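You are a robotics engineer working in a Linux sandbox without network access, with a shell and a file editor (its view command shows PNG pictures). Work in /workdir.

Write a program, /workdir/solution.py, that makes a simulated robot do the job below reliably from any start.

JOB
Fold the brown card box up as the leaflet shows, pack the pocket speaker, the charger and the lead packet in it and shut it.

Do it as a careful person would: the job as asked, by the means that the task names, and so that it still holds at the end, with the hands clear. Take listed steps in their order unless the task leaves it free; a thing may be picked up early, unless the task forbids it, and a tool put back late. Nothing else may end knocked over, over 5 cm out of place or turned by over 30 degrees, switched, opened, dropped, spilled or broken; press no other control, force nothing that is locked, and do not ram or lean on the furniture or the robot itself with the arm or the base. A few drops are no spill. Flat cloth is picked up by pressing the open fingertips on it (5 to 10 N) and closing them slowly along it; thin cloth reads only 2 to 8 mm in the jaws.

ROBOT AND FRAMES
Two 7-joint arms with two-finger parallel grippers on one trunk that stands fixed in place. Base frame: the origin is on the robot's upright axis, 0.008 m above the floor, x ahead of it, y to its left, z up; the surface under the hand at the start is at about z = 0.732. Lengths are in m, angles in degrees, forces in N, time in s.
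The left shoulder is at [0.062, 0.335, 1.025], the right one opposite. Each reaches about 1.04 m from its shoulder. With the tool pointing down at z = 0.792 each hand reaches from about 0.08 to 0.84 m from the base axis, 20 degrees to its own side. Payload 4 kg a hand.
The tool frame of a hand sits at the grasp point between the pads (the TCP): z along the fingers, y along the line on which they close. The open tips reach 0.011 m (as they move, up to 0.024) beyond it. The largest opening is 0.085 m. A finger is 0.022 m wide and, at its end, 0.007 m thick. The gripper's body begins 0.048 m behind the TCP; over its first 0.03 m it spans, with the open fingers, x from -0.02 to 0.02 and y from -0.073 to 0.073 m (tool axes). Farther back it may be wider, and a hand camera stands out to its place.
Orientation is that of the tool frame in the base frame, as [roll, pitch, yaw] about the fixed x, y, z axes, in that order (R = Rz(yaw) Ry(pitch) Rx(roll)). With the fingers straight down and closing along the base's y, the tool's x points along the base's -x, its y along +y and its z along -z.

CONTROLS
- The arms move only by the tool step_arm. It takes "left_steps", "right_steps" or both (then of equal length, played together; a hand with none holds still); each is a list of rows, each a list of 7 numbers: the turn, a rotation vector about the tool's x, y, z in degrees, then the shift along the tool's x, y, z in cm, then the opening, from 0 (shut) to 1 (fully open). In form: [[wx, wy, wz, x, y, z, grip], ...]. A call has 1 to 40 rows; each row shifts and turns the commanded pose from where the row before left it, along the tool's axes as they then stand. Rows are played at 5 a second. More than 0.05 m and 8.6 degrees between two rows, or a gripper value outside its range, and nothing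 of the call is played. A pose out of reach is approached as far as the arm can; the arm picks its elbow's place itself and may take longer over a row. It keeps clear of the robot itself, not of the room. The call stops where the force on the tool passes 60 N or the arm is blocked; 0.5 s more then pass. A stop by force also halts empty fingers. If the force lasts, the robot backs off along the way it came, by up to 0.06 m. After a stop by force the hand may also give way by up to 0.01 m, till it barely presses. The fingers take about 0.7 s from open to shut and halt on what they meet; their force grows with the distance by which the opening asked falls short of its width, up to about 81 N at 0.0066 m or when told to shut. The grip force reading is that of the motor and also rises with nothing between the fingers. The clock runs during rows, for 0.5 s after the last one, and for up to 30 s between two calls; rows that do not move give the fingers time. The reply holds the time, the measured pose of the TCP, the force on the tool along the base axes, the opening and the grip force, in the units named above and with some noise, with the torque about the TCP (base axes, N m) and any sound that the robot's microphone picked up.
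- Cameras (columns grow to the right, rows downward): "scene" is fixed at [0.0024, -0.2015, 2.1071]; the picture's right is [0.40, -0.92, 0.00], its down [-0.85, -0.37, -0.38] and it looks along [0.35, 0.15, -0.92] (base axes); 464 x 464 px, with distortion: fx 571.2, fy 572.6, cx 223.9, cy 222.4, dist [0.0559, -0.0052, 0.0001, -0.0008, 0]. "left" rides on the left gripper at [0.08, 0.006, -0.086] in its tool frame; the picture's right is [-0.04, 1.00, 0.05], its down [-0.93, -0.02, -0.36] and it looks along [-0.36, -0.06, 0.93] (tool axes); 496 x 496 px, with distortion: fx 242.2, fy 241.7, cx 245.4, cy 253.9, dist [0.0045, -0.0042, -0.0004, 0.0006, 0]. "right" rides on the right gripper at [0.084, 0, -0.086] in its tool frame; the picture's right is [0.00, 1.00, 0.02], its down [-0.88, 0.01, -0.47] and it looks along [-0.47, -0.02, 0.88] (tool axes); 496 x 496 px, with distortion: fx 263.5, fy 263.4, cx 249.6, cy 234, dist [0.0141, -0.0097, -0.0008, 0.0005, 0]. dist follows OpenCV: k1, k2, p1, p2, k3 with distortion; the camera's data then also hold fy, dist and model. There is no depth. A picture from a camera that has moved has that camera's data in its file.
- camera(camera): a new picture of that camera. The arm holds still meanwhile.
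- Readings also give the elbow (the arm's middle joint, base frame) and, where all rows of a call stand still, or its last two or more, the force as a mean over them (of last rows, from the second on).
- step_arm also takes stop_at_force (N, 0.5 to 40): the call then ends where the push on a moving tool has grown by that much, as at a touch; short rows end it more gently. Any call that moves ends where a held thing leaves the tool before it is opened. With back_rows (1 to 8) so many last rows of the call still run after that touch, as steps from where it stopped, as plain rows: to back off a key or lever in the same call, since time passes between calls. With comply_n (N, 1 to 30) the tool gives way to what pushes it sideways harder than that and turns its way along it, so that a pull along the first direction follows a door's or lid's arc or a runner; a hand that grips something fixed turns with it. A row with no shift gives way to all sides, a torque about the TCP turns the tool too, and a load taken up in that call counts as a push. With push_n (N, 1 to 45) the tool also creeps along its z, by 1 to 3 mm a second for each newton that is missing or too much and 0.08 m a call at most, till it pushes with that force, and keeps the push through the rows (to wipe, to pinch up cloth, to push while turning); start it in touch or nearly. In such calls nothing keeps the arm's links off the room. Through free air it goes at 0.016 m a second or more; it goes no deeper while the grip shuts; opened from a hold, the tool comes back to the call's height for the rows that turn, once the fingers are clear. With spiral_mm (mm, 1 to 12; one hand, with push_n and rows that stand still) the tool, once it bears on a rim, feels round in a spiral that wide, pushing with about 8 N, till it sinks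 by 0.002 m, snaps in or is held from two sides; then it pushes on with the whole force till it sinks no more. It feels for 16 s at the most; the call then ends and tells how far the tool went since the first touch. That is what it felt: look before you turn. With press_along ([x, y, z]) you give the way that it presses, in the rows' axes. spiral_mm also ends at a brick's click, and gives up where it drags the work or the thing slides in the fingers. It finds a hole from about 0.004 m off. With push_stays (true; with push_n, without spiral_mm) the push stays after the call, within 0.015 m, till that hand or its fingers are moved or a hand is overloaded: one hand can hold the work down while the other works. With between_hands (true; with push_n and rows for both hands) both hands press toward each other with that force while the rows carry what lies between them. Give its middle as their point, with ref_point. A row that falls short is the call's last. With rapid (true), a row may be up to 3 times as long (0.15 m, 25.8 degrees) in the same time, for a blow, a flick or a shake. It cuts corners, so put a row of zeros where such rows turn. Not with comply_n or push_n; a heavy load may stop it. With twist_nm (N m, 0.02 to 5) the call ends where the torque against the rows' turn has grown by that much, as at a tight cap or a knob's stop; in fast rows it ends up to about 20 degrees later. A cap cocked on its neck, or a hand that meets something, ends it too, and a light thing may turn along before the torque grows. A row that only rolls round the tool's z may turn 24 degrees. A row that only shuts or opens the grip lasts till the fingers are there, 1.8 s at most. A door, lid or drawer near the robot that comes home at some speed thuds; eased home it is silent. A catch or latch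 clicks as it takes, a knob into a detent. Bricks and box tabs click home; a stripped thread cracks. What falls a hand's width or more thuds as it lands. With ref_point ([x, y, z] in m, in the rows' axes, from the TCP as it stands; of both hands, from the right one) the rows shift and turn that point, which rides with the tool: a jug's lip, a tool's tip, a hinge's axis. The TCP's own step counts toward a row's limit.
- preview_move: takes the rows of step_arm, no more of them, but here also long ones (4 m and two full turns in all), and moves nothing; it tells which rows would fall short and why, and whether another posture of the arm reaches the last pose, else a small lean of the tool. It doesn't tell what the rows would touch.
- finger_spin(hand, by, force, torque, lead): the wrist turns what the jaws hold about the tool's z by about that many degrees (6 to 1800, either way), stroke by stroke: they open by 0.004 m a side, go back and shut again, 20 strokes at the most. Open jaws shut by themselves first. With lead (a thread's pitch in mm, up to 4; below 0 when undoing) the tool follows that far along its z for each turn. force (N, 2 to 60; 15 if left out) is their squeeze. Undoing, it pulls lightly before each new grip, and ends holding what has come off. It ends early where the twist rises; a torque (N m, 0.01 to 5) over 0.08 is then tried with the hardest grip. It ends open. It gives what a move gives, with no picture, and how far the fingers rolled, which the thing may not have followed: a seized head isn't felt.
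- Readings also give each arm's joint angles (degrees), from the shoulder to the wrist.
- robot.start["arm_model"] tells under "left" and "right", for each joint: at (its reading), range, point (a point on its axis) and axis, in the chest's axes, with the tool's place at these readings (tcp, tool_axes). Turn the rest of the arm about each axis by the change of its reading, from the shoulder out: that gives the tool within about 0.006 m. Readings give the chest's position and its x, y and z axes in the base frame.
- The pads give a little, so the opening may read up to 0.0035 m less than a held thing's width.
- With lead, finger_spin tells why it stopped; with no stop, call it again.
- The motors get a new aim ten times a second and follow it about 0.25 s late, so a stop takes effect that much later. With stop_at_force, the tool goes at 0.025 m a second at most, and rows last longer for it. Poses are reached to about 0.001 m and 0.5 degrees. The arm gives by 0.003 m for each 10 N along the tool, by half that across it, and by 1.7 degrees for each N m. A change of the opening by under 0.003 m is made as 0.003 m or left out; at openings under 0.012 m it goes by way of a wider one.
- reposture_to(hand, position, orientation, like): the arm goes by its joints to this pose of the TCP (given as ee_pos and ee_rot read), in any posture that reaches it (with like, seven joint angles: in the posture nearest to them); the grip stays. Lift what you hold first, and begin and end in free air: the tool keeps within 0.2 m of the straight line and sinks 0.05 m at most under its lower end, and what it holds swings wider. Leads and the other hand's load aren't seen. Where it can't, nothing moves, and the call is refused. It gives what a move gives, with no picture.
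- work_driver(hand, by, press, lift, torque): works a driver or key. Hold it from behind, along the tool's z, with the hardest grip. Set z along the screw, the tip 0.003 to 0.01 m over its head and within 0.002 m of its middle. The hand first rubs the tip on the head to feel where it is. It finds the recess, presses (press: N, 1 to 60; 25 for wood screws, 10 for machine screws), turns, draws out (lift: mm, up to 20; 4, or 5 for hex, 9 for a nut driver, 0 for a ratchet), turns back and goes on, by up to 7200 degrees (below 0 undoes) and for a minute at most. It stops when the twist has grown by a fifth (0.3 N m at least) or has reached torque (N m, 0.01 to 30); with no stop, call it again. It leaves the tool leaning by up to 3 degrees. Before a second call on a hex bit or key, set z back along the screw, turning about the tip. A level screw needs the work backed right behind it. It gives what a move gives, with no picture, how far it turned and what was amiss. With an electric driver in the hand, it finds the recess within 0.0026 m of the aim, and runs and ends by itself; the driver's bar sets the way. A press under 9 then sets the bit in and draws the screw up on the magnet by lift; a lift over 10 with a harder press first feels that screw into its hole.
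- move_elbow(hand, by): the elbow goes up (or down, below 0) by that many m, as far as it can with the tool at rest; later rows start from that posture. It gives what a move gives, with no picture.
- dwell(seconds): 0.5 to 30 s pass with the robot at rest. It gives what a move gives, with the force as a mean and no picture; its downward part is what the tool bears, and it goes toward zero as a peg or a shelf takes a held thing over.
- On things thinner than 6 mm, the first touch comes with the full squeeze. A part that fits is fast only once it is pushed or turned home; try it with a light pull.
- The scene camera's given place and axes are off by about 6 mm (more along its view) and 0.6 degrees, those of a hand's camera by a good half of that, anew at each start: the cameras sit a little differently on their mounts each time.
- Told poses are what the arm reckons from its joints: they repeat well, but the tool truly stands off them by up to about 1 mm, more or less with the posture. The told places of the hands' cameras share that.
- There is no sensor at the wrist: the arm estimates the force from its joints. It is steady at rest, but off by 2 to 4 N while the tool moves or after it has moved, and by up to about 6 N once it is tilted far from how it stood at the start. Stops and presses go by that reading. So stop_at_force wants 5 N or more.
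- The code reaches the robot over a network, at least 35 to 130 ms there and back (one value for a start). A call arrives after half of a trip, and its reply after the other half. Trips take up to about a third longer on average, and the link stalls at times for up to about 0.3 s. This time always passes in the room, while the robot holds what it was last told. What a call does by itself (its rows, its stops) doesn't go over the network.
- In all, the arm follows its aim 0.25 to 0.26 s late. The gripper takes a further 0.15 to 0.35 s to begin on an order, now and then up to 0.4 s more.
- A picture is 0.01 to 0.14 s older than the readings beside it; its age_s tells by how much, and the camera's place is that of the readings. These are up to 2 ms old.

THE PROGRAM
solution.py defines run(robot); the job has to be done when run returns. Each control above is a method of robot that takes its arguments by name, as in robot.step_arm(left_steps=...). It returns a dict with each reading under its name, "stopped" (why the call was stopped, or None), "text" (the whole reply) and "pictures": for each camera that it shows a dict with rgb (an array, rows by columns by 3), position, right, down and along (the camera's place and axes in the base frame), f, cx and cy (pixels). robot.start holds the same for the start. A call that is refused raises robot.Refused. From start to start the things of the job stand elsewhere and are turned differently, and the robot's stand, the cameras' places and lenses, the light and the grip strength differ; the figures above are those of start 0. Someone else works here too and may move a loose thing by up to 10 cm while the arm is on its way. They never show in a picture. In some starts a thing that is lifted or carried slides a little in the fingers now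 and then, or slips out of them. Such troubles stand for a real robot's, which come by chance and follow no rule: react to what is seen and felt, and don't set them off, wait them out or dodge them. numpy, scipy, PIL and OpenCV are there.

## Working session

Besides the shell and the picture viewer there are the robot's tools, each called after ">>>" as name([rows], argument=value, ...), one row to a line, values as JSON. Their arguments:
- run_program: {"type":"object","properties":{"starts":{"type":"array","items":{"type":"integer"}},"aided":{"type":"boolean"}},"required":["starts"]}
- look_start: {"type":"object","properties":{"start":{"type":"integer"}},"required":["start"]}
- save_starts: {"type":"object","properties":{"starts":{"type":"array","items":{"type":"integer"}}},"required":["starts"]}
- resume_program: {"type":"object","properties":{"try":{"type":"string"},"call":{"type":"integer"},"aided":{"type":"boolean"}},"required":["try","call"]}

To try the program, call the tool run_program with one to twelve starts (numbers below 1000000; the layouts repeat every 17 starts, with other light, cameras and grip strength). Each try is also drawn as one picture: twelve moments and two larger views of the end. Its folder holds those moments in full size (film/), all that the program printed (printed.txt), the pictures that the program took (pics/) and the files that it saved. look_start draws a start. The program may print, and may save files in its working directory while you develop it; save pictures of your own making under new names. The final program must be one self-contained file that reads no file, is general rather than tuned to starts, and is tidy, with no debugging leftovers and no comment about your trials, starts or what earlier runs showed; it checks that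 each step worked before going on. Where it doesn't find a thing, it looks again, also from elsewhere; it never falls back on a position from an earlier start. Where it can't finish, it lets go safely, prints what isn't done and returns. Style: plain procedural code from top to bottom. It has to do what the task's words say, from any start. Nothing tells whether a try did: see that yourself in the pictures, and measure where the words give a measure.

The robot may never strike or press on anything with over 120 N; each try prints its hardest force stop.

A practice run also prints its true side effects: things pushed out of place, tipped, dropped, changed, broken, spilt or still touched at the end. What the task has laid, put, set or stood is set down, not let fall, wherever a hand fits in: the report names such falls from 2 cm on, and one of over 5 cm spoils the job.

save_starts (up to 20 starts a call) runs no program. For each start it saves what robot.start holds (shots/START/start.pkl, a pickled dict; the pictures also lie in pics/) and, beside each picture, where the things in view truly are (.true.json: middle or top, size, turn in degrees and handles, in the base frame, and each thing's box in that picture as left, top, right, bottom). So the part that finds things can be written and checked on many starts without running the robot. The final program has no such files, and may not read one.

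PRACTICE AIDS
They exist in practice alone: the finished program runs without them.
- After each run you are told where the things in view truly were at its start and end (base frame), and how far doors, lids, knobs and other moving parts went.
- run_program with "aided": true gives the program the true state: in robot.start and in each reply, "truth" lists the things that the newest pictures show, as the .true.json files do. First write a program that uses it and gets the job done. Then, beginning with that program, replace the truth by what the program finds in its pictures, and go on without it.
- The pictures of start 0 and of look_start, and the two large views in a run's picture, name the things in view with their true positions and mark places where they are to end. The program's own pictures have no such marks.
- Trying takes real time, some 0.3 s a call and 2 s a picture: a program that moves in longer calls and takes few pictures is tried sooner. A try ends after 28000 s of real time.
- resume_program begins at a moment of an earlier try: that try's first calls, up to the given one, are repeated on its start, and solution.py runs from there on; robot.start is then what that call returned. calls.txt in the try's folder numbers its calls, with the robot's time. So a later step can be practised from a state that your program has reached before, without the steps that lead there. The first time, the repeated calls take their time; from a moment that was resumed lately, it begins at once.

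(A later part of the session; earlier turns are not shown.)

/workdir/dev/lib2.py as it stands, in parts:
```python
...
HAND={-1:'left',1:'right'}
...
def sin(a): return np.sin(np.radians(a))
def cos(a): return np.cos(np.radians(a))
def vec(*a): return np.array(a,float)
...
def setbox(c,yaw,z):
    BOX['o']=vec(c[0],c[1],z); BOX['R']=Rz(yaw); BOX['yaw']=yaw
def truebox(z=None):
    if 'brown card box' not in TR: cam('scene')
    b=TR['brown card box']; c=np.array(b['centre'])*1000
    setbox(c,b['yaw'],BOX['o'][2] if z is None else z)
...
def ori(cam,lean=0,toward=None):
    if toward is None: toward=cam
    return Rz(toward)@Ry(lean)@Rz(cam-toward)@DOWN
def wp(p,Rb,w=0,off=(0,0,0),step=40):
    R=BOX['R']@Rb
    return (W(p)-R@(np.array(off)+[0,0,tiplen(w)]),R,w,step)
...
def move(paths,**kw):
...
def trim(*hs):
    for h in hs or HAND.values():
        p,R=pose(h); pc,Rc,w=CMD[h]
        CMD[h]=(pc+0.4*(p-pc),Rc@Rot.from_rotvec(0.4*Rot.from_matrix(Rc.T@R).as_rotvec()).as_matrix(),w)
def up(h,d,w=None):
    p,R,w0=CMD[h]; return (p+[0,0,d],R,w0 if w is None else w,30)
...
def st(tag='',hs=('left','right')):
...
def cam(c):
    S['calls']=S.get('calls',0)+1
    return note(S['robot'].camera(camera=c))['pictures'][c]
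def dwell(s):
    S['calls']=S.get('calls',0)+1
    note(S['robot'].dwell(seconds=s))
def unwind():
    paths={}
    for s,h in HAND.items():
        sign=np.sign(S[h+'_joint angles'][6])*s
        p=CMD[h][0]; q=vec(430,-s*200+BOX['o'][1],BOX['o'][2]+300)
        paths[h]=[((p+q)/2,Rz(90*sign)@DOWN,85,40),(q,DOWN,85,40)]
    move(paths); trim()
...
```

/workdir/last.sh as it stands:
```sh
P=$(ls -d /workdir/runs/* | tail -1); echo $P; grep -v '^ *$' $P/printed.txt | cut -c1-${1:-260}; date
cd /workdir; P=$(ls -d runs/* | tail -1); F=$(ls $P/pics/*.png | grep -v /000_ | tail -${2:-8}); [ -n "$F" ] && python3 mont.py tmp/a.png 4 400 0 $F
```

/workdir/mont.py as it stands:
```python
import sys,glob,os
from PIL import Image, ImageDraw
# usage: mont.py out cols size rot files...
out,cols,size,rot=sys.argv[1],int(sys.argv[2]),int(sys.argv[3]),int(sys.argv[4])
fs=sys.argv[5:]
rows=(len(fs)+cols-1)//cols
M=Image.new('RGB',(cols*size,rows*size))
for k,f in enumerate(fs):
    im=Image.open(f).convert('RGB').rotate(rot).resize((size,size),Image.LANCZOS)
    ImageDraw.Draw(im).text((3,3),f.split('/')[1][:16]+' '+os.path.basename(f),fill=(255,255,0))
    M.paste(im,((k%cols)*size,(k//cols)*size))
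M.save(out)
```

```bash
cd /workdir && cat > dev/ch.py <<'EOF'
def out(s): return 90-90*s
def carry(c1,yaw1):
    c0=BOX['o'].copy(); y0=BOX['yaw']
    def both(z,step=40): return {HAND[s]:[wp((s*115,113.5,z),ori(out(s)),0,step=step)] for s in HAND}
    move(both(100)); move(both(12)); trim(); move(both(0.7,4)); st('notch')
    n=int(max(np.linalg.norm(c1-c0[:2])/10,abs(yaw1-y0)/3))+1
    P={'left':[],'right':[]}
    for t in np.arange(1,n+1)/n:
        setbox(c0[:2]+(c1-c0[:2])*t,y0+(yaw1-y0)*t,c0[2])
        for h,p in both(0.7).items(): P[h]+=p
    move(P); st('carried'); move(both(60)); trim()
def hold(s,x,y,lean=25,toward=None,camaz=None,depth=10):
    h=HAND[s]; R=ori(out(s) if camaz is None else camaz,lean,toward)
    z=3+11*abs(R[2,0])+4.7*abs(R[2,1])
    return [wp((x,y,75),R),wp((x,y,z+6),R),wp((x,y,z-depth),R,step=5)]
def side(s):
    h=HAND[s]; o=HAND[-s]; O=(-11,0,0); R=ori(out(s))
    move({o:hold(-s,0,0),h:[wp((s*140,0,75),R,0,O),wp((s*140,0,8),R,0,O),wp((s*137,0,0),R,0,O,step=5)]}); st('down')
    cam(h)
    def arc(a,r,d=0,step=4):
        return wp((s*(86.5+r*cos(a)+d*sin(a)),0,1.5+r*sin(a)-d*cos(a)),ori(out(s),np.clip((a-60)/2,0,25)),0,O,step=step)
    def lift(a,N=9,T=2.5):
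        f=vec(-N*cos(a)-T*sin(a),-N*sin(a)+T*cos(a))/[1.15,2.6]
        return wp((s*(86.5+45*cos(a)+1.5*sin(a)+f[0]),0,1.5+45*sin(a)-1.5*cos(a)+f[1]),R,0,O,step=4)
    move({h:[lift(0,9,0)]}); st('in',[h])
    move({h:[lift(a,9,min(2.5,a/4)) for a in range(4,41,4)]}); st('lift',[h])
    dwell(1)
    move({h:[lift(40,0,0),wp((s*136,0,26),R,0,O,step=8)]}); st('rel',[h])
    move({h:[wp((s*136,0,2),R,0,O,step=12),arc(3,40),arc(10,35)]+[arc(a,35,1.5,8) for a in (20,30,40,50,60,70,80,90,100,110,120,128,134,137)]}); st('over',[h])
    dwell(7); st('held',[h])
    move({h:[arc(a,37,1.5,12) for a in (120,100,80,60)]+[wp((s*115,0,75),R,0,O)]}); st('done',[h])
def ear(s,e,amax=158):
    h=HAND[s]; R=ori(out(s),0)
    r=38 if e<0 else 34
    def at(a,z=16,gap=0,step=9):
        d=vec(-s*sin(a),e*cos(a)); n=vec(s*cos(a),e*sin(a))
        sup=max(11*abs(n[0])+5*abs(n[1]),8*abs(n[0])+12*abs(n[1]))
        c=vec(s*(86.5+(5 if a<20 else 0)),e*53.2)+r*d+(1.5+sup+gap)*n
        return wp((*c,z),R,step=step)
    move({h:[at(0,75,8,40),at(0,16,8,25)]}); st('beside',[h])
    for A in (range(0,91,15),list(range(100,amax,15))+[amax]):
        move({h:[at(a,step=14) for a in A]}); st('ear',[h])
    dwell(6); st('held',[h])
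    cam(h)
    move({h:[at(amax-15),at(amax-30,30,step=14),at(amax-45,45,step=14),at(amax-55,75,step=20)]}); st('done',[h])
EOF
cat dev/lib2.py dev/ch.py > solution.py; cat >> solution.py <<'EOF'
def main():
    setbox((501,-22.8),-72.2,748.7)
    unwind()
    carry(vec(480,20),-90)
    cam('scene'); truebox(); print(BOX)
    for s in (1,-1):
        side(s)
        move({HAND[-s]:[up(HAND[-s],70)]}); trim(); truebox()
    for s in (1,-1):
        move({HAND[-s]:hold(-s,-s*45,0),HAND[s]:[wp((s*110,0,80),ori(out(s)))]})
        for e in (-1,1): ear(s,e)
        move({HAND[-s]:[up(HAND[-s],80)]}); trim(); truebox()
    move({'left':[wp((-20,0,170),ori(180))],'right':[wp((250,-50,250),ori(0))]})
    cam('left'); cam('scene'); st()
EOF
```

```text
(no output)
```

>>> run_program(starts=[1], aided=true)

```text
start 1: the program ran to its end; ended at 132 s after 58 calls; force stops 0; side effects: none; picture: runs/012_start1/film.png
truly, at the start (base frame, m): brown card box middle [0.501, -0.023, 0.75], turned -72.0 degrees; pocket speaker middle [0.687, 0.281, 0.759], turned -144.0 degrees; brown card box inside top [0.503, -0.022, 0.752], turned -72.0 degrees; charger middle [0.509, -0.279, 0.759], turned -149.0 degrees; lead packet middle [0.613, 0.22, 0.759], turned 75.0 degrees; brown card box right front ear middle [0.457, -0.152, 0.75], turned to -0.0 degrees (shut 90.0, open 0.0); brown card box right side middle [0.535, -0.127, 0.75], turned to 0.0 degrees (shut 90.0, open 0.0); brown card box right back ear middle [0.609, -0.102, 0.75], turned to 0.0 degrees (shut 90.0, open 0.0); brown card box front wall middle [0.426, -0.047, 0.75], turned to -0.0 degrees (shut 90.0, open 0.0); brown card box wall top middle [0.401, -0.055, 0.75], turned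 to -0.0 degrees (shut 90.0, open 0.0); brown card box inner wall middle [0.377, -0.063, 0.75], turned to -0.0 degrees (shut 90.0, open 0.0); brown card box back wall middle [0.576, 0.001, 0.75], turned to -0.0 degrees (shut 90.0, open 0.0); brown card box right lid wing middle [0.679, -0.068, 0.75], turned to 0.0 degrees (shut 90.0, open 0.0); leaflet middle [0.766, -0.371, 0.882], turned -87.0 degrees; brown card box lid middle [0.647, 0.024, 0.75], turned to -0.0 degrees (shut 90.0, open 0.0); brown card box left back ear middle [0.542, 0.105, 0.75], turned to 0.0 degrees (shut 90.0, open 0.0)
truly, at the end (base frame, m): brown card box middle [0.477, 0.011, 0.75], turned -87.0 degrees; brown card box inside top [0.479, 0.011, 0.752], turned -87.0 degrees; charger middle [0.509, -0.279, 0.759], turned -149.0 degrees; lead packet middle [0.613, 0.22, 0.759], turned 75.0 degrees; brown card box left front ear middle [0.421, 0.074, 0.78], turned to 90.1 degrees (shut 90.0, open 0.0); brown card box left back ear middle [0.527, 0.082, 0.779], turned to 90.6 degrees (shut 90.0, open 0.0); brown card box left side middle [0.473, 0.104, 0.772], turned to 73.6 degrees (shut 90.0, open 0.0); brown card box right front ear middle [0.427, -0.057, 0.78], turned to 89.9 degrees (shut 90.0, open 0.0); brown card box right back ear middle [0.533, -0.055, 0.779], turned to 90.8 degrees (shut 90.0, open 0.0); brown card box right side middle [0.481, -0.082, 0.772], turned to 73.3 degrees (shut 90.0, open 0.0); brown card box front wall middle [0.398, 0.008, 0.75], turned to 0.0 degrees (shut 90.0, open 0.0); brown card box back wall middle [0.556, 0.015, 0.75], turned to -0.0 degrees (shut 90.0, open 0.0); brown card box wall top middle [0.372, 0.007, 0.75], turned to -0.0 degrees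 (shut 90.0, open 0.0); brown card box inner wall middle [0.347, 0.006, 0.75], turned to -0.0 degrees (shut 90.0, open 0.0); brown card box lid middle [0.63, 0.018, 0.75], turned to 0.0 degrees (shut 90.0, open 0.0); brown card box left lid wing middle [0.628, 0.116, 0.75], turned to 0.0 degrees (shut 90.0, open 0.0)
truly, parts that move: brown card box right front ear turns from 90 (shut) to 0 (open) degrees: -0 at the start, -1.4 to 154.1 on the way, 89.9 at the end; brown card box right side turns from 90 (shut) to 0 (open) degrees: 0 at the start, 0 to 135 on the way, 73.3 at the end; brown card box right back ear turns from 90 (shut) to 0 (open) degrees: 0 at the start, -1.4 to 154.7 on the way, 90.8 at the end; brown card box front wall turns from 90 (shut) to 0 (open) degrees: -0 at the start, -0 to -0 on the way, 0 at the end; brown card box wall top turns from 90 (shut) to 0 (open) degrees: -0 at the start, -0 to -0 on the way, -0 at the end; brown card box inner wall turns from 90 (shut) to 0 (open) degrees: -0 at the start, -0 to -0 on the way, -0 at the end; brown card box back wall turns from 90 (shut) to 0 (open) degrees: -0 at the start, -0 to -0 on the way, -0 at the end; brown card box right lid wing turns from 90 (shut) to 0 (open) degrees: 0 at the start, 0 to 0 on the way, 0 at the end
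```

```bash
cd /workdir && bash last.sh
```

```text
/workdir/runs/012_start1
  4   10.9 notch      L[-114.6 113.3 0.7] e[-0.4 0.1 0.0] F[-3.5 -2.9 2.7] w0.0/63 R[115.1 113.4 0.4] e[-0.1 0.1 0.3] F[0.0 -0.5 1.0] w0.0/59 |  box[0.2 -0.1 1.3] -72.0 t0
  5   12.7 carried    L[-114.9 113.4 1.1] e[-0.0 0.1 -0.4] F[0.5 -3.5 -0.7] w0.0/62 R[114.6 113.1 0.5] e[0.4 0.4 0.2] F[0.2 -0.3 1.0] w0.0/59 |  box[9.0 -4.0 1.3] -87.0 t0
{'o': array([476. ,  11. , 748.7]), 'R': array([[ 0.0348995 ,  0.99939083,  0.        ],
       [-0.99939083,  0.0348995 , -0.        ],
       [-0.        ,  0.        ,  1.        ]]), 'yaw': -88.0}
  8   16.4 down       L[0.2 -0.2 7.7] e[-0.2 0.4 -10.1] F[-4.0 -6.2 24.0] w0.0/68 R[148.4 0.3 0.1] e[-0.3 -0.2 -0.1] F[0.3 0.2 4.8] w0.0/58 |  box[0.0 0.0 1.3] -88.0 t0
 10   17.9 in         R[142.1 -0.5 0.5] e[-7.1 0.4 -0.5] F[11.0 -1.1 6.6] w0.0/68 |  box[0.0 0.0 1.3] -88.0 t0
 11   20.4 lift       R[133.8 -0.5 27.1] e[-7.8 0.5 0.7] F[11.4 -0.9 5.5] w0.0/68 | RS36 box[-1.0 0.0 1.3] -88.0 t0
 13   23.3 rel        R[147.5 -0.1 25.4] e[-0.4 0.1 0.6] F[-1.7 -0.4 3.1] w0.0/59 | RS15 box[-1.0 0.0 1.3] -88.0 t0
 14   28.1 over       R[73.0 -0.1 22.3] e[-1.2 0.2 -0.5] F[3.8 -0.4 6.3] w0.0/68 | RS135 RFE-1 RBE-1 box[-1.0 0.0 1.3] -88.0 t0
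 15   35.6 held       R[72.9 -0.0 22.1] e[-1.1 0.1 -0.3] F[3.5 -0.0 6.1] w0.0/68 | RS135 RFE-1 RBE-1 box[-1.0 0.0 1.3] -88.0 t0
 16   38.0 done       R[127.1 -0.1 74.5] e[-1.1 0.0 0.5] F[-1.3 -0.9 1.0] w0.0/58 | RS79 RFE-1 RBE-1 box[0.0 0.0 1.3] -88.0 t0
 18   41.7 down       L[-147.7 0.4 0.5] e[-0.3 -0.4 -0.5] F[-2.1 -0.6 4.2] w0.0/62 R[0.3 -0.2 7.3] e[-0.4 0.2 -9.6] F[2.7 -5.2 24.3] w0.0/67 | RS79 RFE-1 RBE-1 box[0.0 0.0 1.3] -88.0 t0
 20   43.1 in         L[-141.9 0.2 0.8] e[6.9 -0.2 -0.8] F[-14.5 -2.8 5.6] w0.0/68 | RS79 RFE-1 RBE-1 box[0.0 0.0 1.3] -88.0 t0
 21   45.7 lift       L[-133.1 0.2 28.0] e[7.2 -0.3 -0.2] F[-12.0 -1.3 3.9] w0.0/67 | RS79 LS37 RFE-1 RBE-1 box[1.0 -0.0 1.3] -88.0 t0
 23   48.6 rel        L[-146.6 -0.2 26.2] e[-0.4 0.2 -0.2] F[1.7 -1.0 1.1] w0.0/62 | RS79 LS15 RFE-1 RBE-1 box[1.0 -0.0 1.3] -88.0 t0
 24   53.4 over       L[-72.4 0.7 23.0] e[0.6 -0.7 -1.2] F[-4.2 -0.2 4.4] w0.0/67 | RS79 LS135 RFE-1 LFE-1 RBE-1 LBE-1 box[1.0 1.0 1.3] -88.0 t0
 25   60.9 held       L[-72.4 0.8 22.9] e[0.6 -0.8 -1.1] F[-4.1 0.0 4.3] w0.0/68 | RS79 LS135 RFE-1 LFE-2 RBE-1 LBE-2 box[0.0 1.0 1.3] -88.0 t0
 26   63.3 done       L[-126.5 -0.1 74.8] e[0.6 0.1 0.2] F[-0.1 -2.5 -1.5] w0.0/62 | RS79 LS79 RFE-1 LFE-1 RBE-1 LBE-1 box[0.0 1.0 1.3] -88.0 t0
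 29   68.6 beside     R[112.1 -91.3 14.9] e[0.0 0.2 1.1] F[0.8 -0.4 0.9] w0.0/59 | RS79 LS79 RFE-1 LFE-1 LBE-1 box[0.0 0.0 1.3] -88.0 t0
 30   70.7 ear        R[49.1 -67.2 14.9] e[-0.5 0.6 1.1] F[1.8 -0.6 3.4] w0.0/59 | RS91 LS79 RFE89 LFE-1 RBE-1 LBE-1 box[0.0 0.0 1.3] -88.0 t0
 31   72.3 ear        R[59.7 -23.5 15.9] e[0.1 0.4 0.1] F[-2.9 -0.8 1.2] w0.0/59 | RS77 LS79 RFE154 LFE-1 RBE-1 LBE-1 box[0.0 0.0 1.3] -88.0 t0
 32   78.8 held       R[59.6 -23.7 16.0] e[0.1 0.7 0.0] F[-2.9 -0.6 1.3] w0.0/59 | RS76 LS79 RFE153 LFE-1 RBE-1 LBE-1 box[0.0 0.0 1.3] -88.0 t0
 34   81.1 done       R[46.3 -59.7 74.5] e[-0.1 0.5 0.5] F[0.5 0.8 -0.1] w0.0/59 | RS74 LS79 RFE90 LFE-1 LBE-1 box[0.0 0.0 1.3] -88.0 t0
 35   83.2 beside     R[112.3 87.7 15.3] e[-0.2 -0.4 0.7] F[-0.5 -1.2 2.1] w0.0/58 | RS74 LS79 RFE90 LFE-1 RBE-1 LBE-1 box[0.0 0.0 1.3] -88.0 t0
 36   85.2 ear        R[53.3 66.7 16.0] e[-0.8 0.1 0.0] F[0.7 1.8 1.6] w0.0/58 | RS92 LS79 RFE90 LFE-1 RBE94 LBE-1 box[0.0 0.0 1.3] -88.0 t0
 37   86.8 ear        R[61.4 26.5 15.7] e[-0.2 0.4 0.3] F[-1.8 2.1 0.3] w0.0/59 | RS76 LS79 RFE90 LFE-1 RBE155 LBE-1 box[0.0 0.0 1.3] -88.0 t0
 38   93.3 held       R[61.5 26.7 15.7] e[-0.3 0.2 0.3] F[-1.8 2.1 0.5] w0.0/59 | RS75 LS79 RFE90 LFE-1 RBE154 LBE-1 box[0.0 0.0 1.3] -88.0 t0
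 40   95.7 done       R[50.7 60.1 74.7] e[-0.6 0.2 0.3] F[-2.4 0.4 0.4] w0.0/59 | RS73 LS79 RFE90 LFE-1 RBE91 LBE-1 box[0.0 0.0 1.3] -88.0 t0
 43  101.0 beside     L[-112.5 -91.3 15.9] e[0.6 0.1 0.1] F[-0.8 -3.2 4.0] w0.0/62 | RS73 LS79 RFE90 LFE-1 RBE91 box[0.0 0.0 1.3] -88.0 t0
 44  103.1 ear        L[-49.1 -67.0 16.4] e[0.7 0.3 -0.4] F[0.4 -5.7 0.5] w0.0/62 | RS73 LS92 RFE90 LFE90 RBE91 LBE-1 box[0.0 0.0 1.3] -88.0 t0
 45  104.7 ear        L[-59.6 -22.8 16.6] e[0.1 -0.2 -0.6] F[0.6 -3.7 0.2] w0.0/62 | RS73 LS76 RFE90 LFE154 RBE91 LBE-1 box[0.0 0.0 1.3] -88.0 t0
 46  111.2 held       L[-59.6 -23.2 16.5] e[-0.0 0.2 -0.5] F[0.4 -3.7 0.2] w0.0/62 | RS73 LS76 RFE90 LFE153 RBE91 LBE-1 box[0.0 0.0 1.3] -88.0 t0
 48  113.6 done       L[-46.3 -59.1 75.6] e[0.3 -0.1 -0.6] F[-4.3 -1.6 -1.7] w0.0/62 | RS73 LS74 RFE90 LFE90 RBE91 LBE-1 box[-1.0 0.0 1.3] -88.0 t0
 49  115.8 beside     L[-112.4 87.9 15.5] e[0.4 -0.7 0.5] F[-2.0 -0.8 2.5] w0.0/62 | RS73 LS74 RFE90 LFE90 RBE91 box[-1.0 0.0 1.3] -88.0 t0
 50  118.5 ear        L[-52.7 67.4 16.4] e[0.3 -0.7 -0.4] F[-0.7 -0.9 1.8] w0.0/62 | RS73 LS90 RFE90 LFE90 RBE91 LBE90 box[-1.0 0.0 1.3] -88.0 t0
 51  120.0 ear        L[-62.0 27.1 15.6] e[0.9 -0.2 0.4] F[0.3 -0.9 0.6] w0.0/62 | RS73 LS75 RFE90 LFE90 RBE91 LBE154 box[-1.0 0.0 1.3] -88.0 t0
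 52  126.6 held       L[-62.2 27.0 15.2] e[1.0 -0.2 0.8] F[0.1 -0.9 0.9] w0.0/62 | RS73 LS75 RFE90 LFE90 RBE91 LBE154 box[-1.0 0.0 1.3] -87.0 t0
 54  128.8 done       L[-50.6 60.9 74.7] e[0.7 -0.6 0.3] F[-1.8 -2.1 -1.0] w0.0/62 | RS73 LS74 RFE90 LFE90 RBE91 LBE91 box[-1.0 0.0 1.3] -87.0 t0
 58  131.9            L[-20.1 0.6 169.6] e[0.1 -0.6 0.4] F[-2.1 -0.9 -0.8] w0.0/62 R[250.6 -49.6 249.7] e[-0.7 -0.3 0.3] F[-1.4 1.0 1.2] w0.0/59 | RS73 LS74 RFE90 LFE90 RBE91 LBE91 box[0.0 0.0 1.3] -87.0 t0
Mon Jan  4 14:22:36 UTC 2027
```

View /workdir/tmp/a.png

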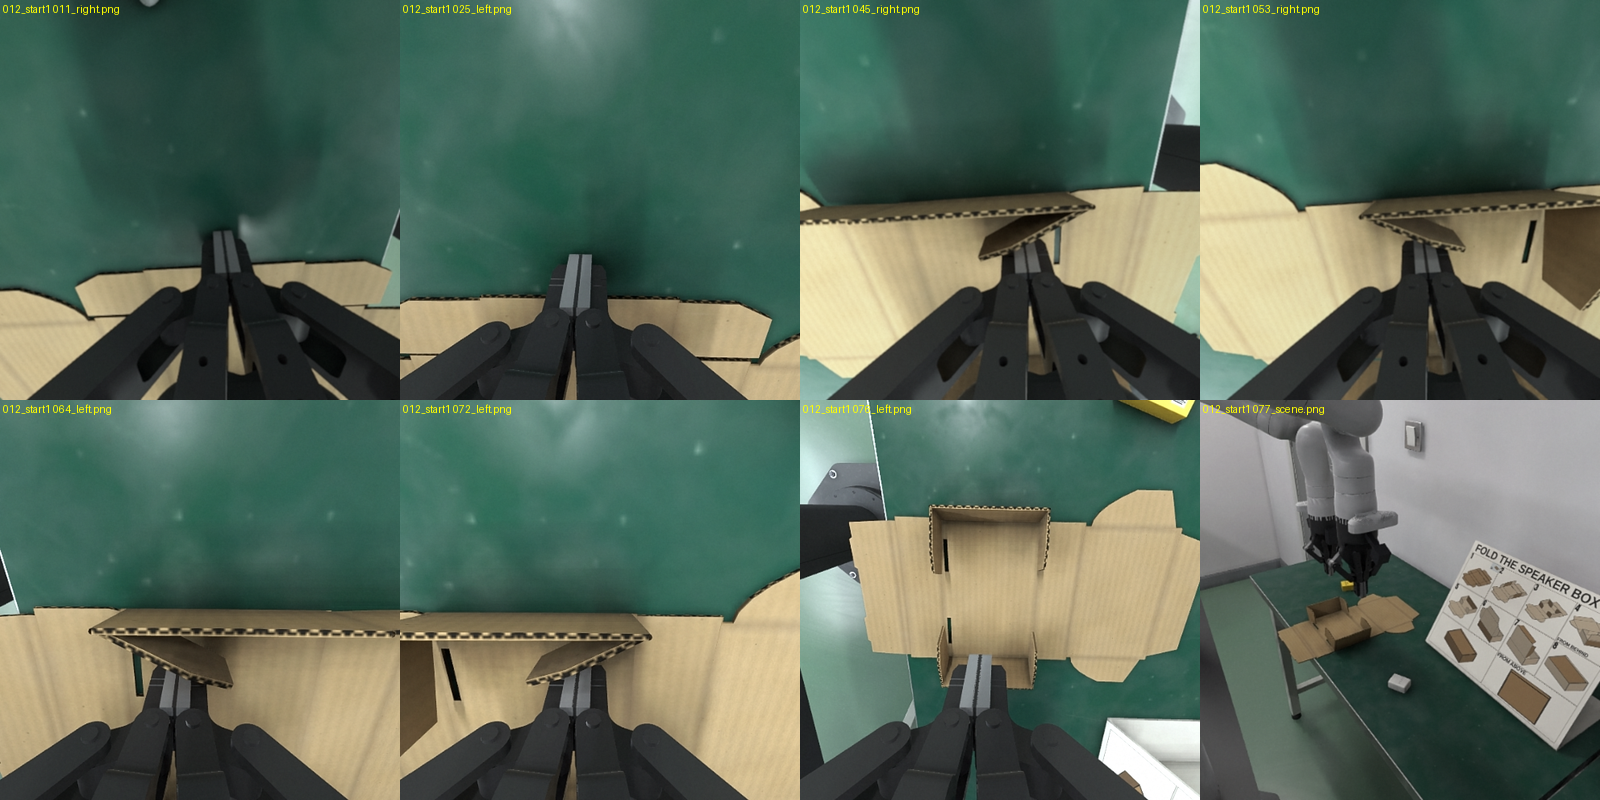

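```bash
cd /workdir; echo ------; cat dev/lib2.py; echo ------; cat dev/ch.py; echo -----; tail -40 solution.py; cat last.sh
```

```text
------
import numpy as np, time
from scipy.spatial.transform import Rotation as Rot
np.set_printoptions(suppress=True,linewidth=200)
S={}; CMD={}; BOX={}; TR={}
HAND={-1:'left',1:'right'}
def Rz(a): return Rot.from_euler('z',a,degrees=True).as_matrix()
def Ry(a): return Rot.from_euler('y',a,degrees=True).as_matrix()
def Rx(a): return Rot.from_euler('x',a,degrees=True).as_matrix()
def sin(a): return np.sin(np.radians(a))
def cos(a): return np.cos(np.radians(a))
def vec(*a): return np.array(a,float)
DOWN=np.diag([1.,-1,-1])
def note(r):
    for k,v in r.items():
        if k!='pictures': S[k]=v
    if r.get('truth'):
        TR.clear()
        for t in r['truth']: TR[t['name'].replace('brown card box ','')]=t
    extra=[l for l in r['text'].split('\n') if not l.startswith(('clock','left_','right_','chest','left joints','right joints','taken')) and 'as much as was asked' not in l]
    if extra: print('   >>',extra)
    return r
def pose(h):
    return np.array(S[h+'_ee_pos'])*1000, Rot.from_euler('xyz',S[h+'_ee_rot'],degrees=True).as_matrix()
def sync(h):
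    p,R=pose(h); CMD[h]=(p,R,CMD[h][2] if h in CMD else min(85,S[h+'_grip_width']*1000))
def init(robot):
    S['robot']=robot; note(robot.start); sync('left'); sync('right')
def tiplen(w):
    return 10.6-44+np.sqrt(57.5**2-(w/2-5.7)**2)
def setbox(c,yaw,z):
    BOX['o']=vec(c[0],c[1],z); BOX['R']=Rz(yaw); BOX['yaw']=yaw
def truebox(z=None):
    if 'brown card box' not in TR: cam('scene')
    b=TR['brown card box']; c=np.array(b['centre'])*1000
    setbox(c,b['yaw'],BOX['o'][2] if z is None else z)
def W(p): return BOX['o']+BOX['R']@np.array(p,float)
def B(p): return BOX['R'].T@(np.array(p)-BOX['o'])
def ori(cam,lean=0,toward=None):
    if toward is None: toward=cam
    return Rz(toward)@Ry(lean)@Rz(cam-toward)@DOWN
def wp(p,Rb,w=0,off=(0,0,0),step=40):
    R=BOX['R']@Rb
    return (W(p)-R@(np.array(off)+[0,0,tiplen(w)]),R,w,step)
def tipat(h,off=(0,0,0)):
    p,R=pose(h); return B(p+R@(np.array(off)+[0,0,tiplen(S[h+'_grip_width']*1000)]))
def nrows(a,b):
    rv=Rot.from_matrix(a[1].T@b[1]).as_rotvec()
    return int(max(1,np.ceil(np.linalg.norm(b[0]-a[0])/b[3]-1e-6),np.ceil(np.degrees(np.linalg.norm(rv))/8.4)))
def move(paths,**kw):
    rows={h:[] for h in paths}; cur={h:CMD[h] for h in paths}; trail={h:[] for h in paths}
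    for i in range(max(len(p) for p in paths.values())):
        nxt={h:p[min(i,len(p)-1)] for h,p in paths.items()}
        n=max(nrows(cur[h],nxt[h]) for h in paths)
        for h in paths:
            (p0,R0,g0),(p1,R1,g1)=cur[h][:3],nxt[h][:3]
            rv=Rot.from_matrix(R0.T@R1).as_rotvec(); R=R0
            for k in range(1,n+1):
                g=g0+(g1-g0)*k/n
                rows[h].append([float(x) for x in (*np.degrees(rv/n),*(R.T@(p1-p0)/n/10),min(1,max(0,g/85)))]); R=R@Rot.from_rotvec(rv/n).as_matrix()
                trail[h].append((p0+(p1-p0)*k/n,R,g))
        cur=nxt
    N=len(next(iter(rows.values())))
    for i in range(0,N,40):
        r=note(S['robot'].step_arm(**{h+'_steps':rows[h][i:i+40] for h in rows},**kw))
        S['calls']=S.get('calls',0)+1
        for h in rows: CMD[h]=trail[h][min(N,i+40)-1]
        if r['stopped'] or 'out of reach' in r['text']:
            for h in HAND.values(): sync(h)
            if 'stop_at_force' not in kw: raise Stop()
            break
    return r
class Stop(Exception): pass
def trim(*hs):
    for h in hs or HAND.values():
        p,R=pose(h); pc,Rc,w=CMD[h]
        CMD[h]=(pc+0.4*(p-pc),Rc@Rot.from_rotvec(0.4*Rot.from_matrix(Rc.T@R).as_rotvec()).as_matrix(),w)
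def up(h,d,w=None):
    p,R,w0=CMD[h]; return (p+[0,0,d],R,w0 if w is None else w,30)
SH={'right side':'RS','left side':'LS','right front ear':'RFE','left front ear':'LFE','right back ear':'RBE','left back ear':'LBE','front wall':'FW','wall top':'WT','inner wall':'IW','back wall':'BW','lid':'LID','right lid wing':'RW','left lid wing':'LW','lid flap':'FL'}
def st(tag='',hs=('left','right')):
    s=f"{S.get('calls',0):3d} {S['clock']:6.1f} {tag:10s}"
    f=lambda v:' '.join(f'{x:.1f}' for x in v)
    for h in hs:
        p,R=pose(h)
        s+=f" {h[0].upper()}[{f(tipat(h))}] e[{f(BOX['R'].T@(CMD[h][0]-p))}] F[{f(BOX['R'].T@np.array(S[h+'_force']))}] w{S[h+'_grip_width']*1000:.1f}/{S[h+'_grasp_force']:.0f}"
    s+=' | '+' '.join(f"{v}{TR[k]['now']:.0f}" for k,v in SH.items() if k in TR and abs(TR[k]['now'])>0.5)
    b=TR.get('brown card box')
    if b: s+=f" box[{f(B(np.array(b['centre'])*1000))}] {b['yaw']} t{b['tilt']}"
    print(s)
def cam(c):
    S['calls']=S.get('calls',0)+1
    return note(S['robot'].camera(camera=c))['pictures'][c]
def dwell(s):
    S['calls']=S.get('calls',0)+1
    note(S['robot'].dwell(seconds=s))
def unwind():
    paths={}
    for s,h in HAND.items():
        sign=np.sign(S[h+'_joint angles'][6])*s
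        p=CMD[h][0]; q=vec(430,-s*200+BOX['o'][1],BOX['o'][2]+300)
        paths[h]=[((p+q)/2,Rz(90*sign)@DOWN,85,40),(q,DOWN,85,40)]
    move(paths); trim()
def run(robot):
    init(robot)
    try: main()
    except Stop: st('STOP')
    print(' '*3000)
------
def out(s): return 90-90*s
def carry(c1,yaw1):
    c0=BOX['o'].copy(); y0=BOX['yaw']
    def both(z,step=40): return {HAND[s]:[wp((s*115,113.5,z),ori(out(s)),0,step=step)] for s in HAND}
    move(both(100)); move(both(12)); trim(); move(both(0.7,4)); st('notch')
    n=int(max(np.linalg.norm(c1-c0[:2])/10,abs(yaw1-y0)/3))+1
    P={'left':[],'right':[]}
    for t in np.arange(1,n+1)/n:
        setbox(c0[:2]+(c1-c0[:2])*t,y0+(yaw1-y0)*t,c0[2])
        for h,p in both(0.7).items(): P[h]+=p
    move(P); st('carried'); move(both(60)); trim()
def hold(s,x,y,lean=25,toward=None,camaz=None,depth=10):
    h=HAND[s]; R=ori(out(s) if camaz is None else camaz,lean,toward)
    z=3+11*abs(R[2,0])+4.7*abs(R[2,1])
    return [wp((x,y,75),R),wp((x,y,z+6),R),wp((x,y,z-depth),R,step=5)]
def side(s):
    h=HAND[s]; o=HAND[-s]; O=(-11,0,0); R=ori(out(s))
    move({o:hold(-s,0,0),h:[wp((s*140,0,75),R,0,O),wp((s*140,0,8),R,0,O),wp((s*137,0,0),R,0,O,step=5)]}); st('down')
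    cam(h)
    def arc(a,r,d=0,step=4):
        return wp((s*(86.5+r*cos(a)+d*sin(a)),0,1.5+r*sin(a)-d*cos(a)),ori(out(s),np.clip((a-60)/2,0,25)),0,O,step=step)
    def lift(a,N=9,T=2.5):
        f=vec(-N*cos(a)-T*sin(a),-N*sin(a)+T*cos(a))/[1.15,2.6]
        return wp((s*(86.5+45*cos(a)+1.5*sin(a)+f[0]),0,1.5+45*sin(a)-1.5*cos(a)+f[1]),R,0,O,step=4)
    move({h:[lift(0,9,0)]}); st('in',[h])
    move({h:[lift(a,9,min(2.5,a/4)) for a in range(4,41,4)]}); st('lift',[h])
    dwell(1)
    move({h:[lift(40,0,0),wp((s*136,0,26),R,0,O,step=8)]}); st('rel',[h])
    move({h:[wp((s*136,0,2),R,0,O,step=12),arc(3,40),arc(10,35)]+[arc(a,35,1.5,8) for a in (20,30,40,50,60,70,80,90,100,110,120,128,134,137)]}); st('over',[h])
    dwell(7); st('held',[h])
    move({h:[arc(a,37,1.5,12) for a in (120,100,80,60)]+[wp((s*115,0,75),R,0,O)]}); st('done',[h])
def ear(s,e,amax=158):
    h=HAND[s]; R=ori(out(s),0)
    r=38 if e<0 else 34
    def at(a,z=16,gap=0,step=9):
        d=vec(-s*sin(a),e*cos(a)); n=vec(s*cos(a),e*sin(a))
        sup=max(11*abs(n[0])+5*abs(n[1]),8*abs(n[0])+12*abs(n[1]))
        c=vec(s*(86.5+(5 if a<20 else 0)),e*53.2)+r*d+(1.5+sup+gap)*n
        return wp((*c,z),R,step=step)
    move({h:[at(0,75,8,40),at(0,16,8,25)]}); st('beside',[h])
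    for A in (range(0,91,15),list(range(100,amax,15))+[amax]):
        move({h:[at(a,step=14) for a in A]}); st('ear',[h])
    dwell(6); st('held',[h])
    cam(h)
    move({h:[at(amax-15),at(amax-30,30,step=14),at(amax-45,45,step=14),at(amax-55,75,step=20)]}); st('done',[h])
-----
    def arc(a,r,d=0,step=4):
        return wp((s*(86.5+r*cos(a)+d*sin(a)),0,1.5+r*sin(a)-d*cos(a)),ori(out(s),np.clip((a-60)/2,0,25)),0,O,step=step)
    def lift(a,N=9,T=2.5):
        f=vec(-N*cos(a)-T*sin(a),-N*sin(a)+T*cos(a))/[1.15,2.6]
        return wp((s*(86.5+45*cos(a)+1.5*sin(a)+f[0]),0,1.5+45*sin(a)-1.5*cos(a)+f[1]),R,0,O,step=4)
    move({h:[lift(0,9,0)]}); st('in',[h])
    move({h:[lift(a,9,min(2.5,a/4)) for a in range(4,41,4)]}); st('lift',[h])
    dwell(1)
    move({h:[lift(40,0,0),wp((s*136,0,26),R,0,O,step=8)]}); st('rel',[h])
    move({h:[wp((s*136,0,2),R,0,O,step=12),arc(3,40),arc(10,35)]+[arc(a,35,1.5,8) for a in (20,30,40,50,60,70,80,90,100,110,120,128,134,137)]}); st('over',[h])
    dwell(7); st('held',[h])
    move({h:[arc(a,37,1.5,12) for a in (120,100,80,60)]+[wp((s*115,0,75),R,0,O)]}); st('done',[h])
def ear(s,e,amax=158):
    h=HAND[s]; R=ori(out(s),0)
    r=38 if e<0 else 34
    def at(a,z=16,gap=0,step=9):
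        d=vec(-s*sin(a),e*cos(a)); n=vec(s*cos(a),e*sin(a))
        sup=max(11*abs(n[0])+5*abs(n[1]),8*abs(n[0])+12*abs(n[1]))
        c=vec(s*(86.5+(5 if a<20 else 0)),e*53.2)+r*d+(1.5+sup+gap)*n
        return wp((*c,z),R,step=step)
    move({h:[at(0,75,8,40),at(0,16,8,25)]}); st('beside',[h])
    for A in (range(0,91,15),list(range(100,amax,15))+[amax]):
        move({h:[at(a,step=14) for a in A]}); st('ear',[h])
    dwell(6); st('held',[h])
    cam(h)
    move({h:[at(amax-15),at(amax-30,30,step=14),at(amax-45,45,step=14),at(amax-55,75,step=20)]}); st('done',[h])
def main():
    setbox((501,-22.8),-72.2,748.7)
    unwind()
    carry(vec(480,20),-90)
    cam('scene'); truebox(); print(BOX)
    for s in (1,-1):
        side(s)
        move({HAND[-s]:[up(HAND[-s],70)]}); trim(); truebox()
    for s in (1,-1):
        move({HAND[-s]:hold(-s,-s*45,0),HAND[s]:[wp((s*110,0,80),ori(out(s)))]})
        for e in (-1,1): ear(s,e)
        move({HAND[-s]:[up(HAND[-s],80)]}); trim(); truebox()
    move({'left':[wp((-20,0,170),ori(180))],'right':[wp((250,-50,250),ori(0))]})
    cam('left'); cam('scene'); st()
P=$(ls -d /workdir/runs/* | tail -1); echo $P; grep -v '^ *$' $P/printed.txt | cut -c1-${1:-260}; date
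cd /workdir; P=$(ls -d runs/* | tail -1); F=$(ls $P/pics/*.png | grep -v /000_ | tail -${2:-8}); [ -n "$F" ] && python3 mont.py tmp/a.png 4 400 0 $F
```

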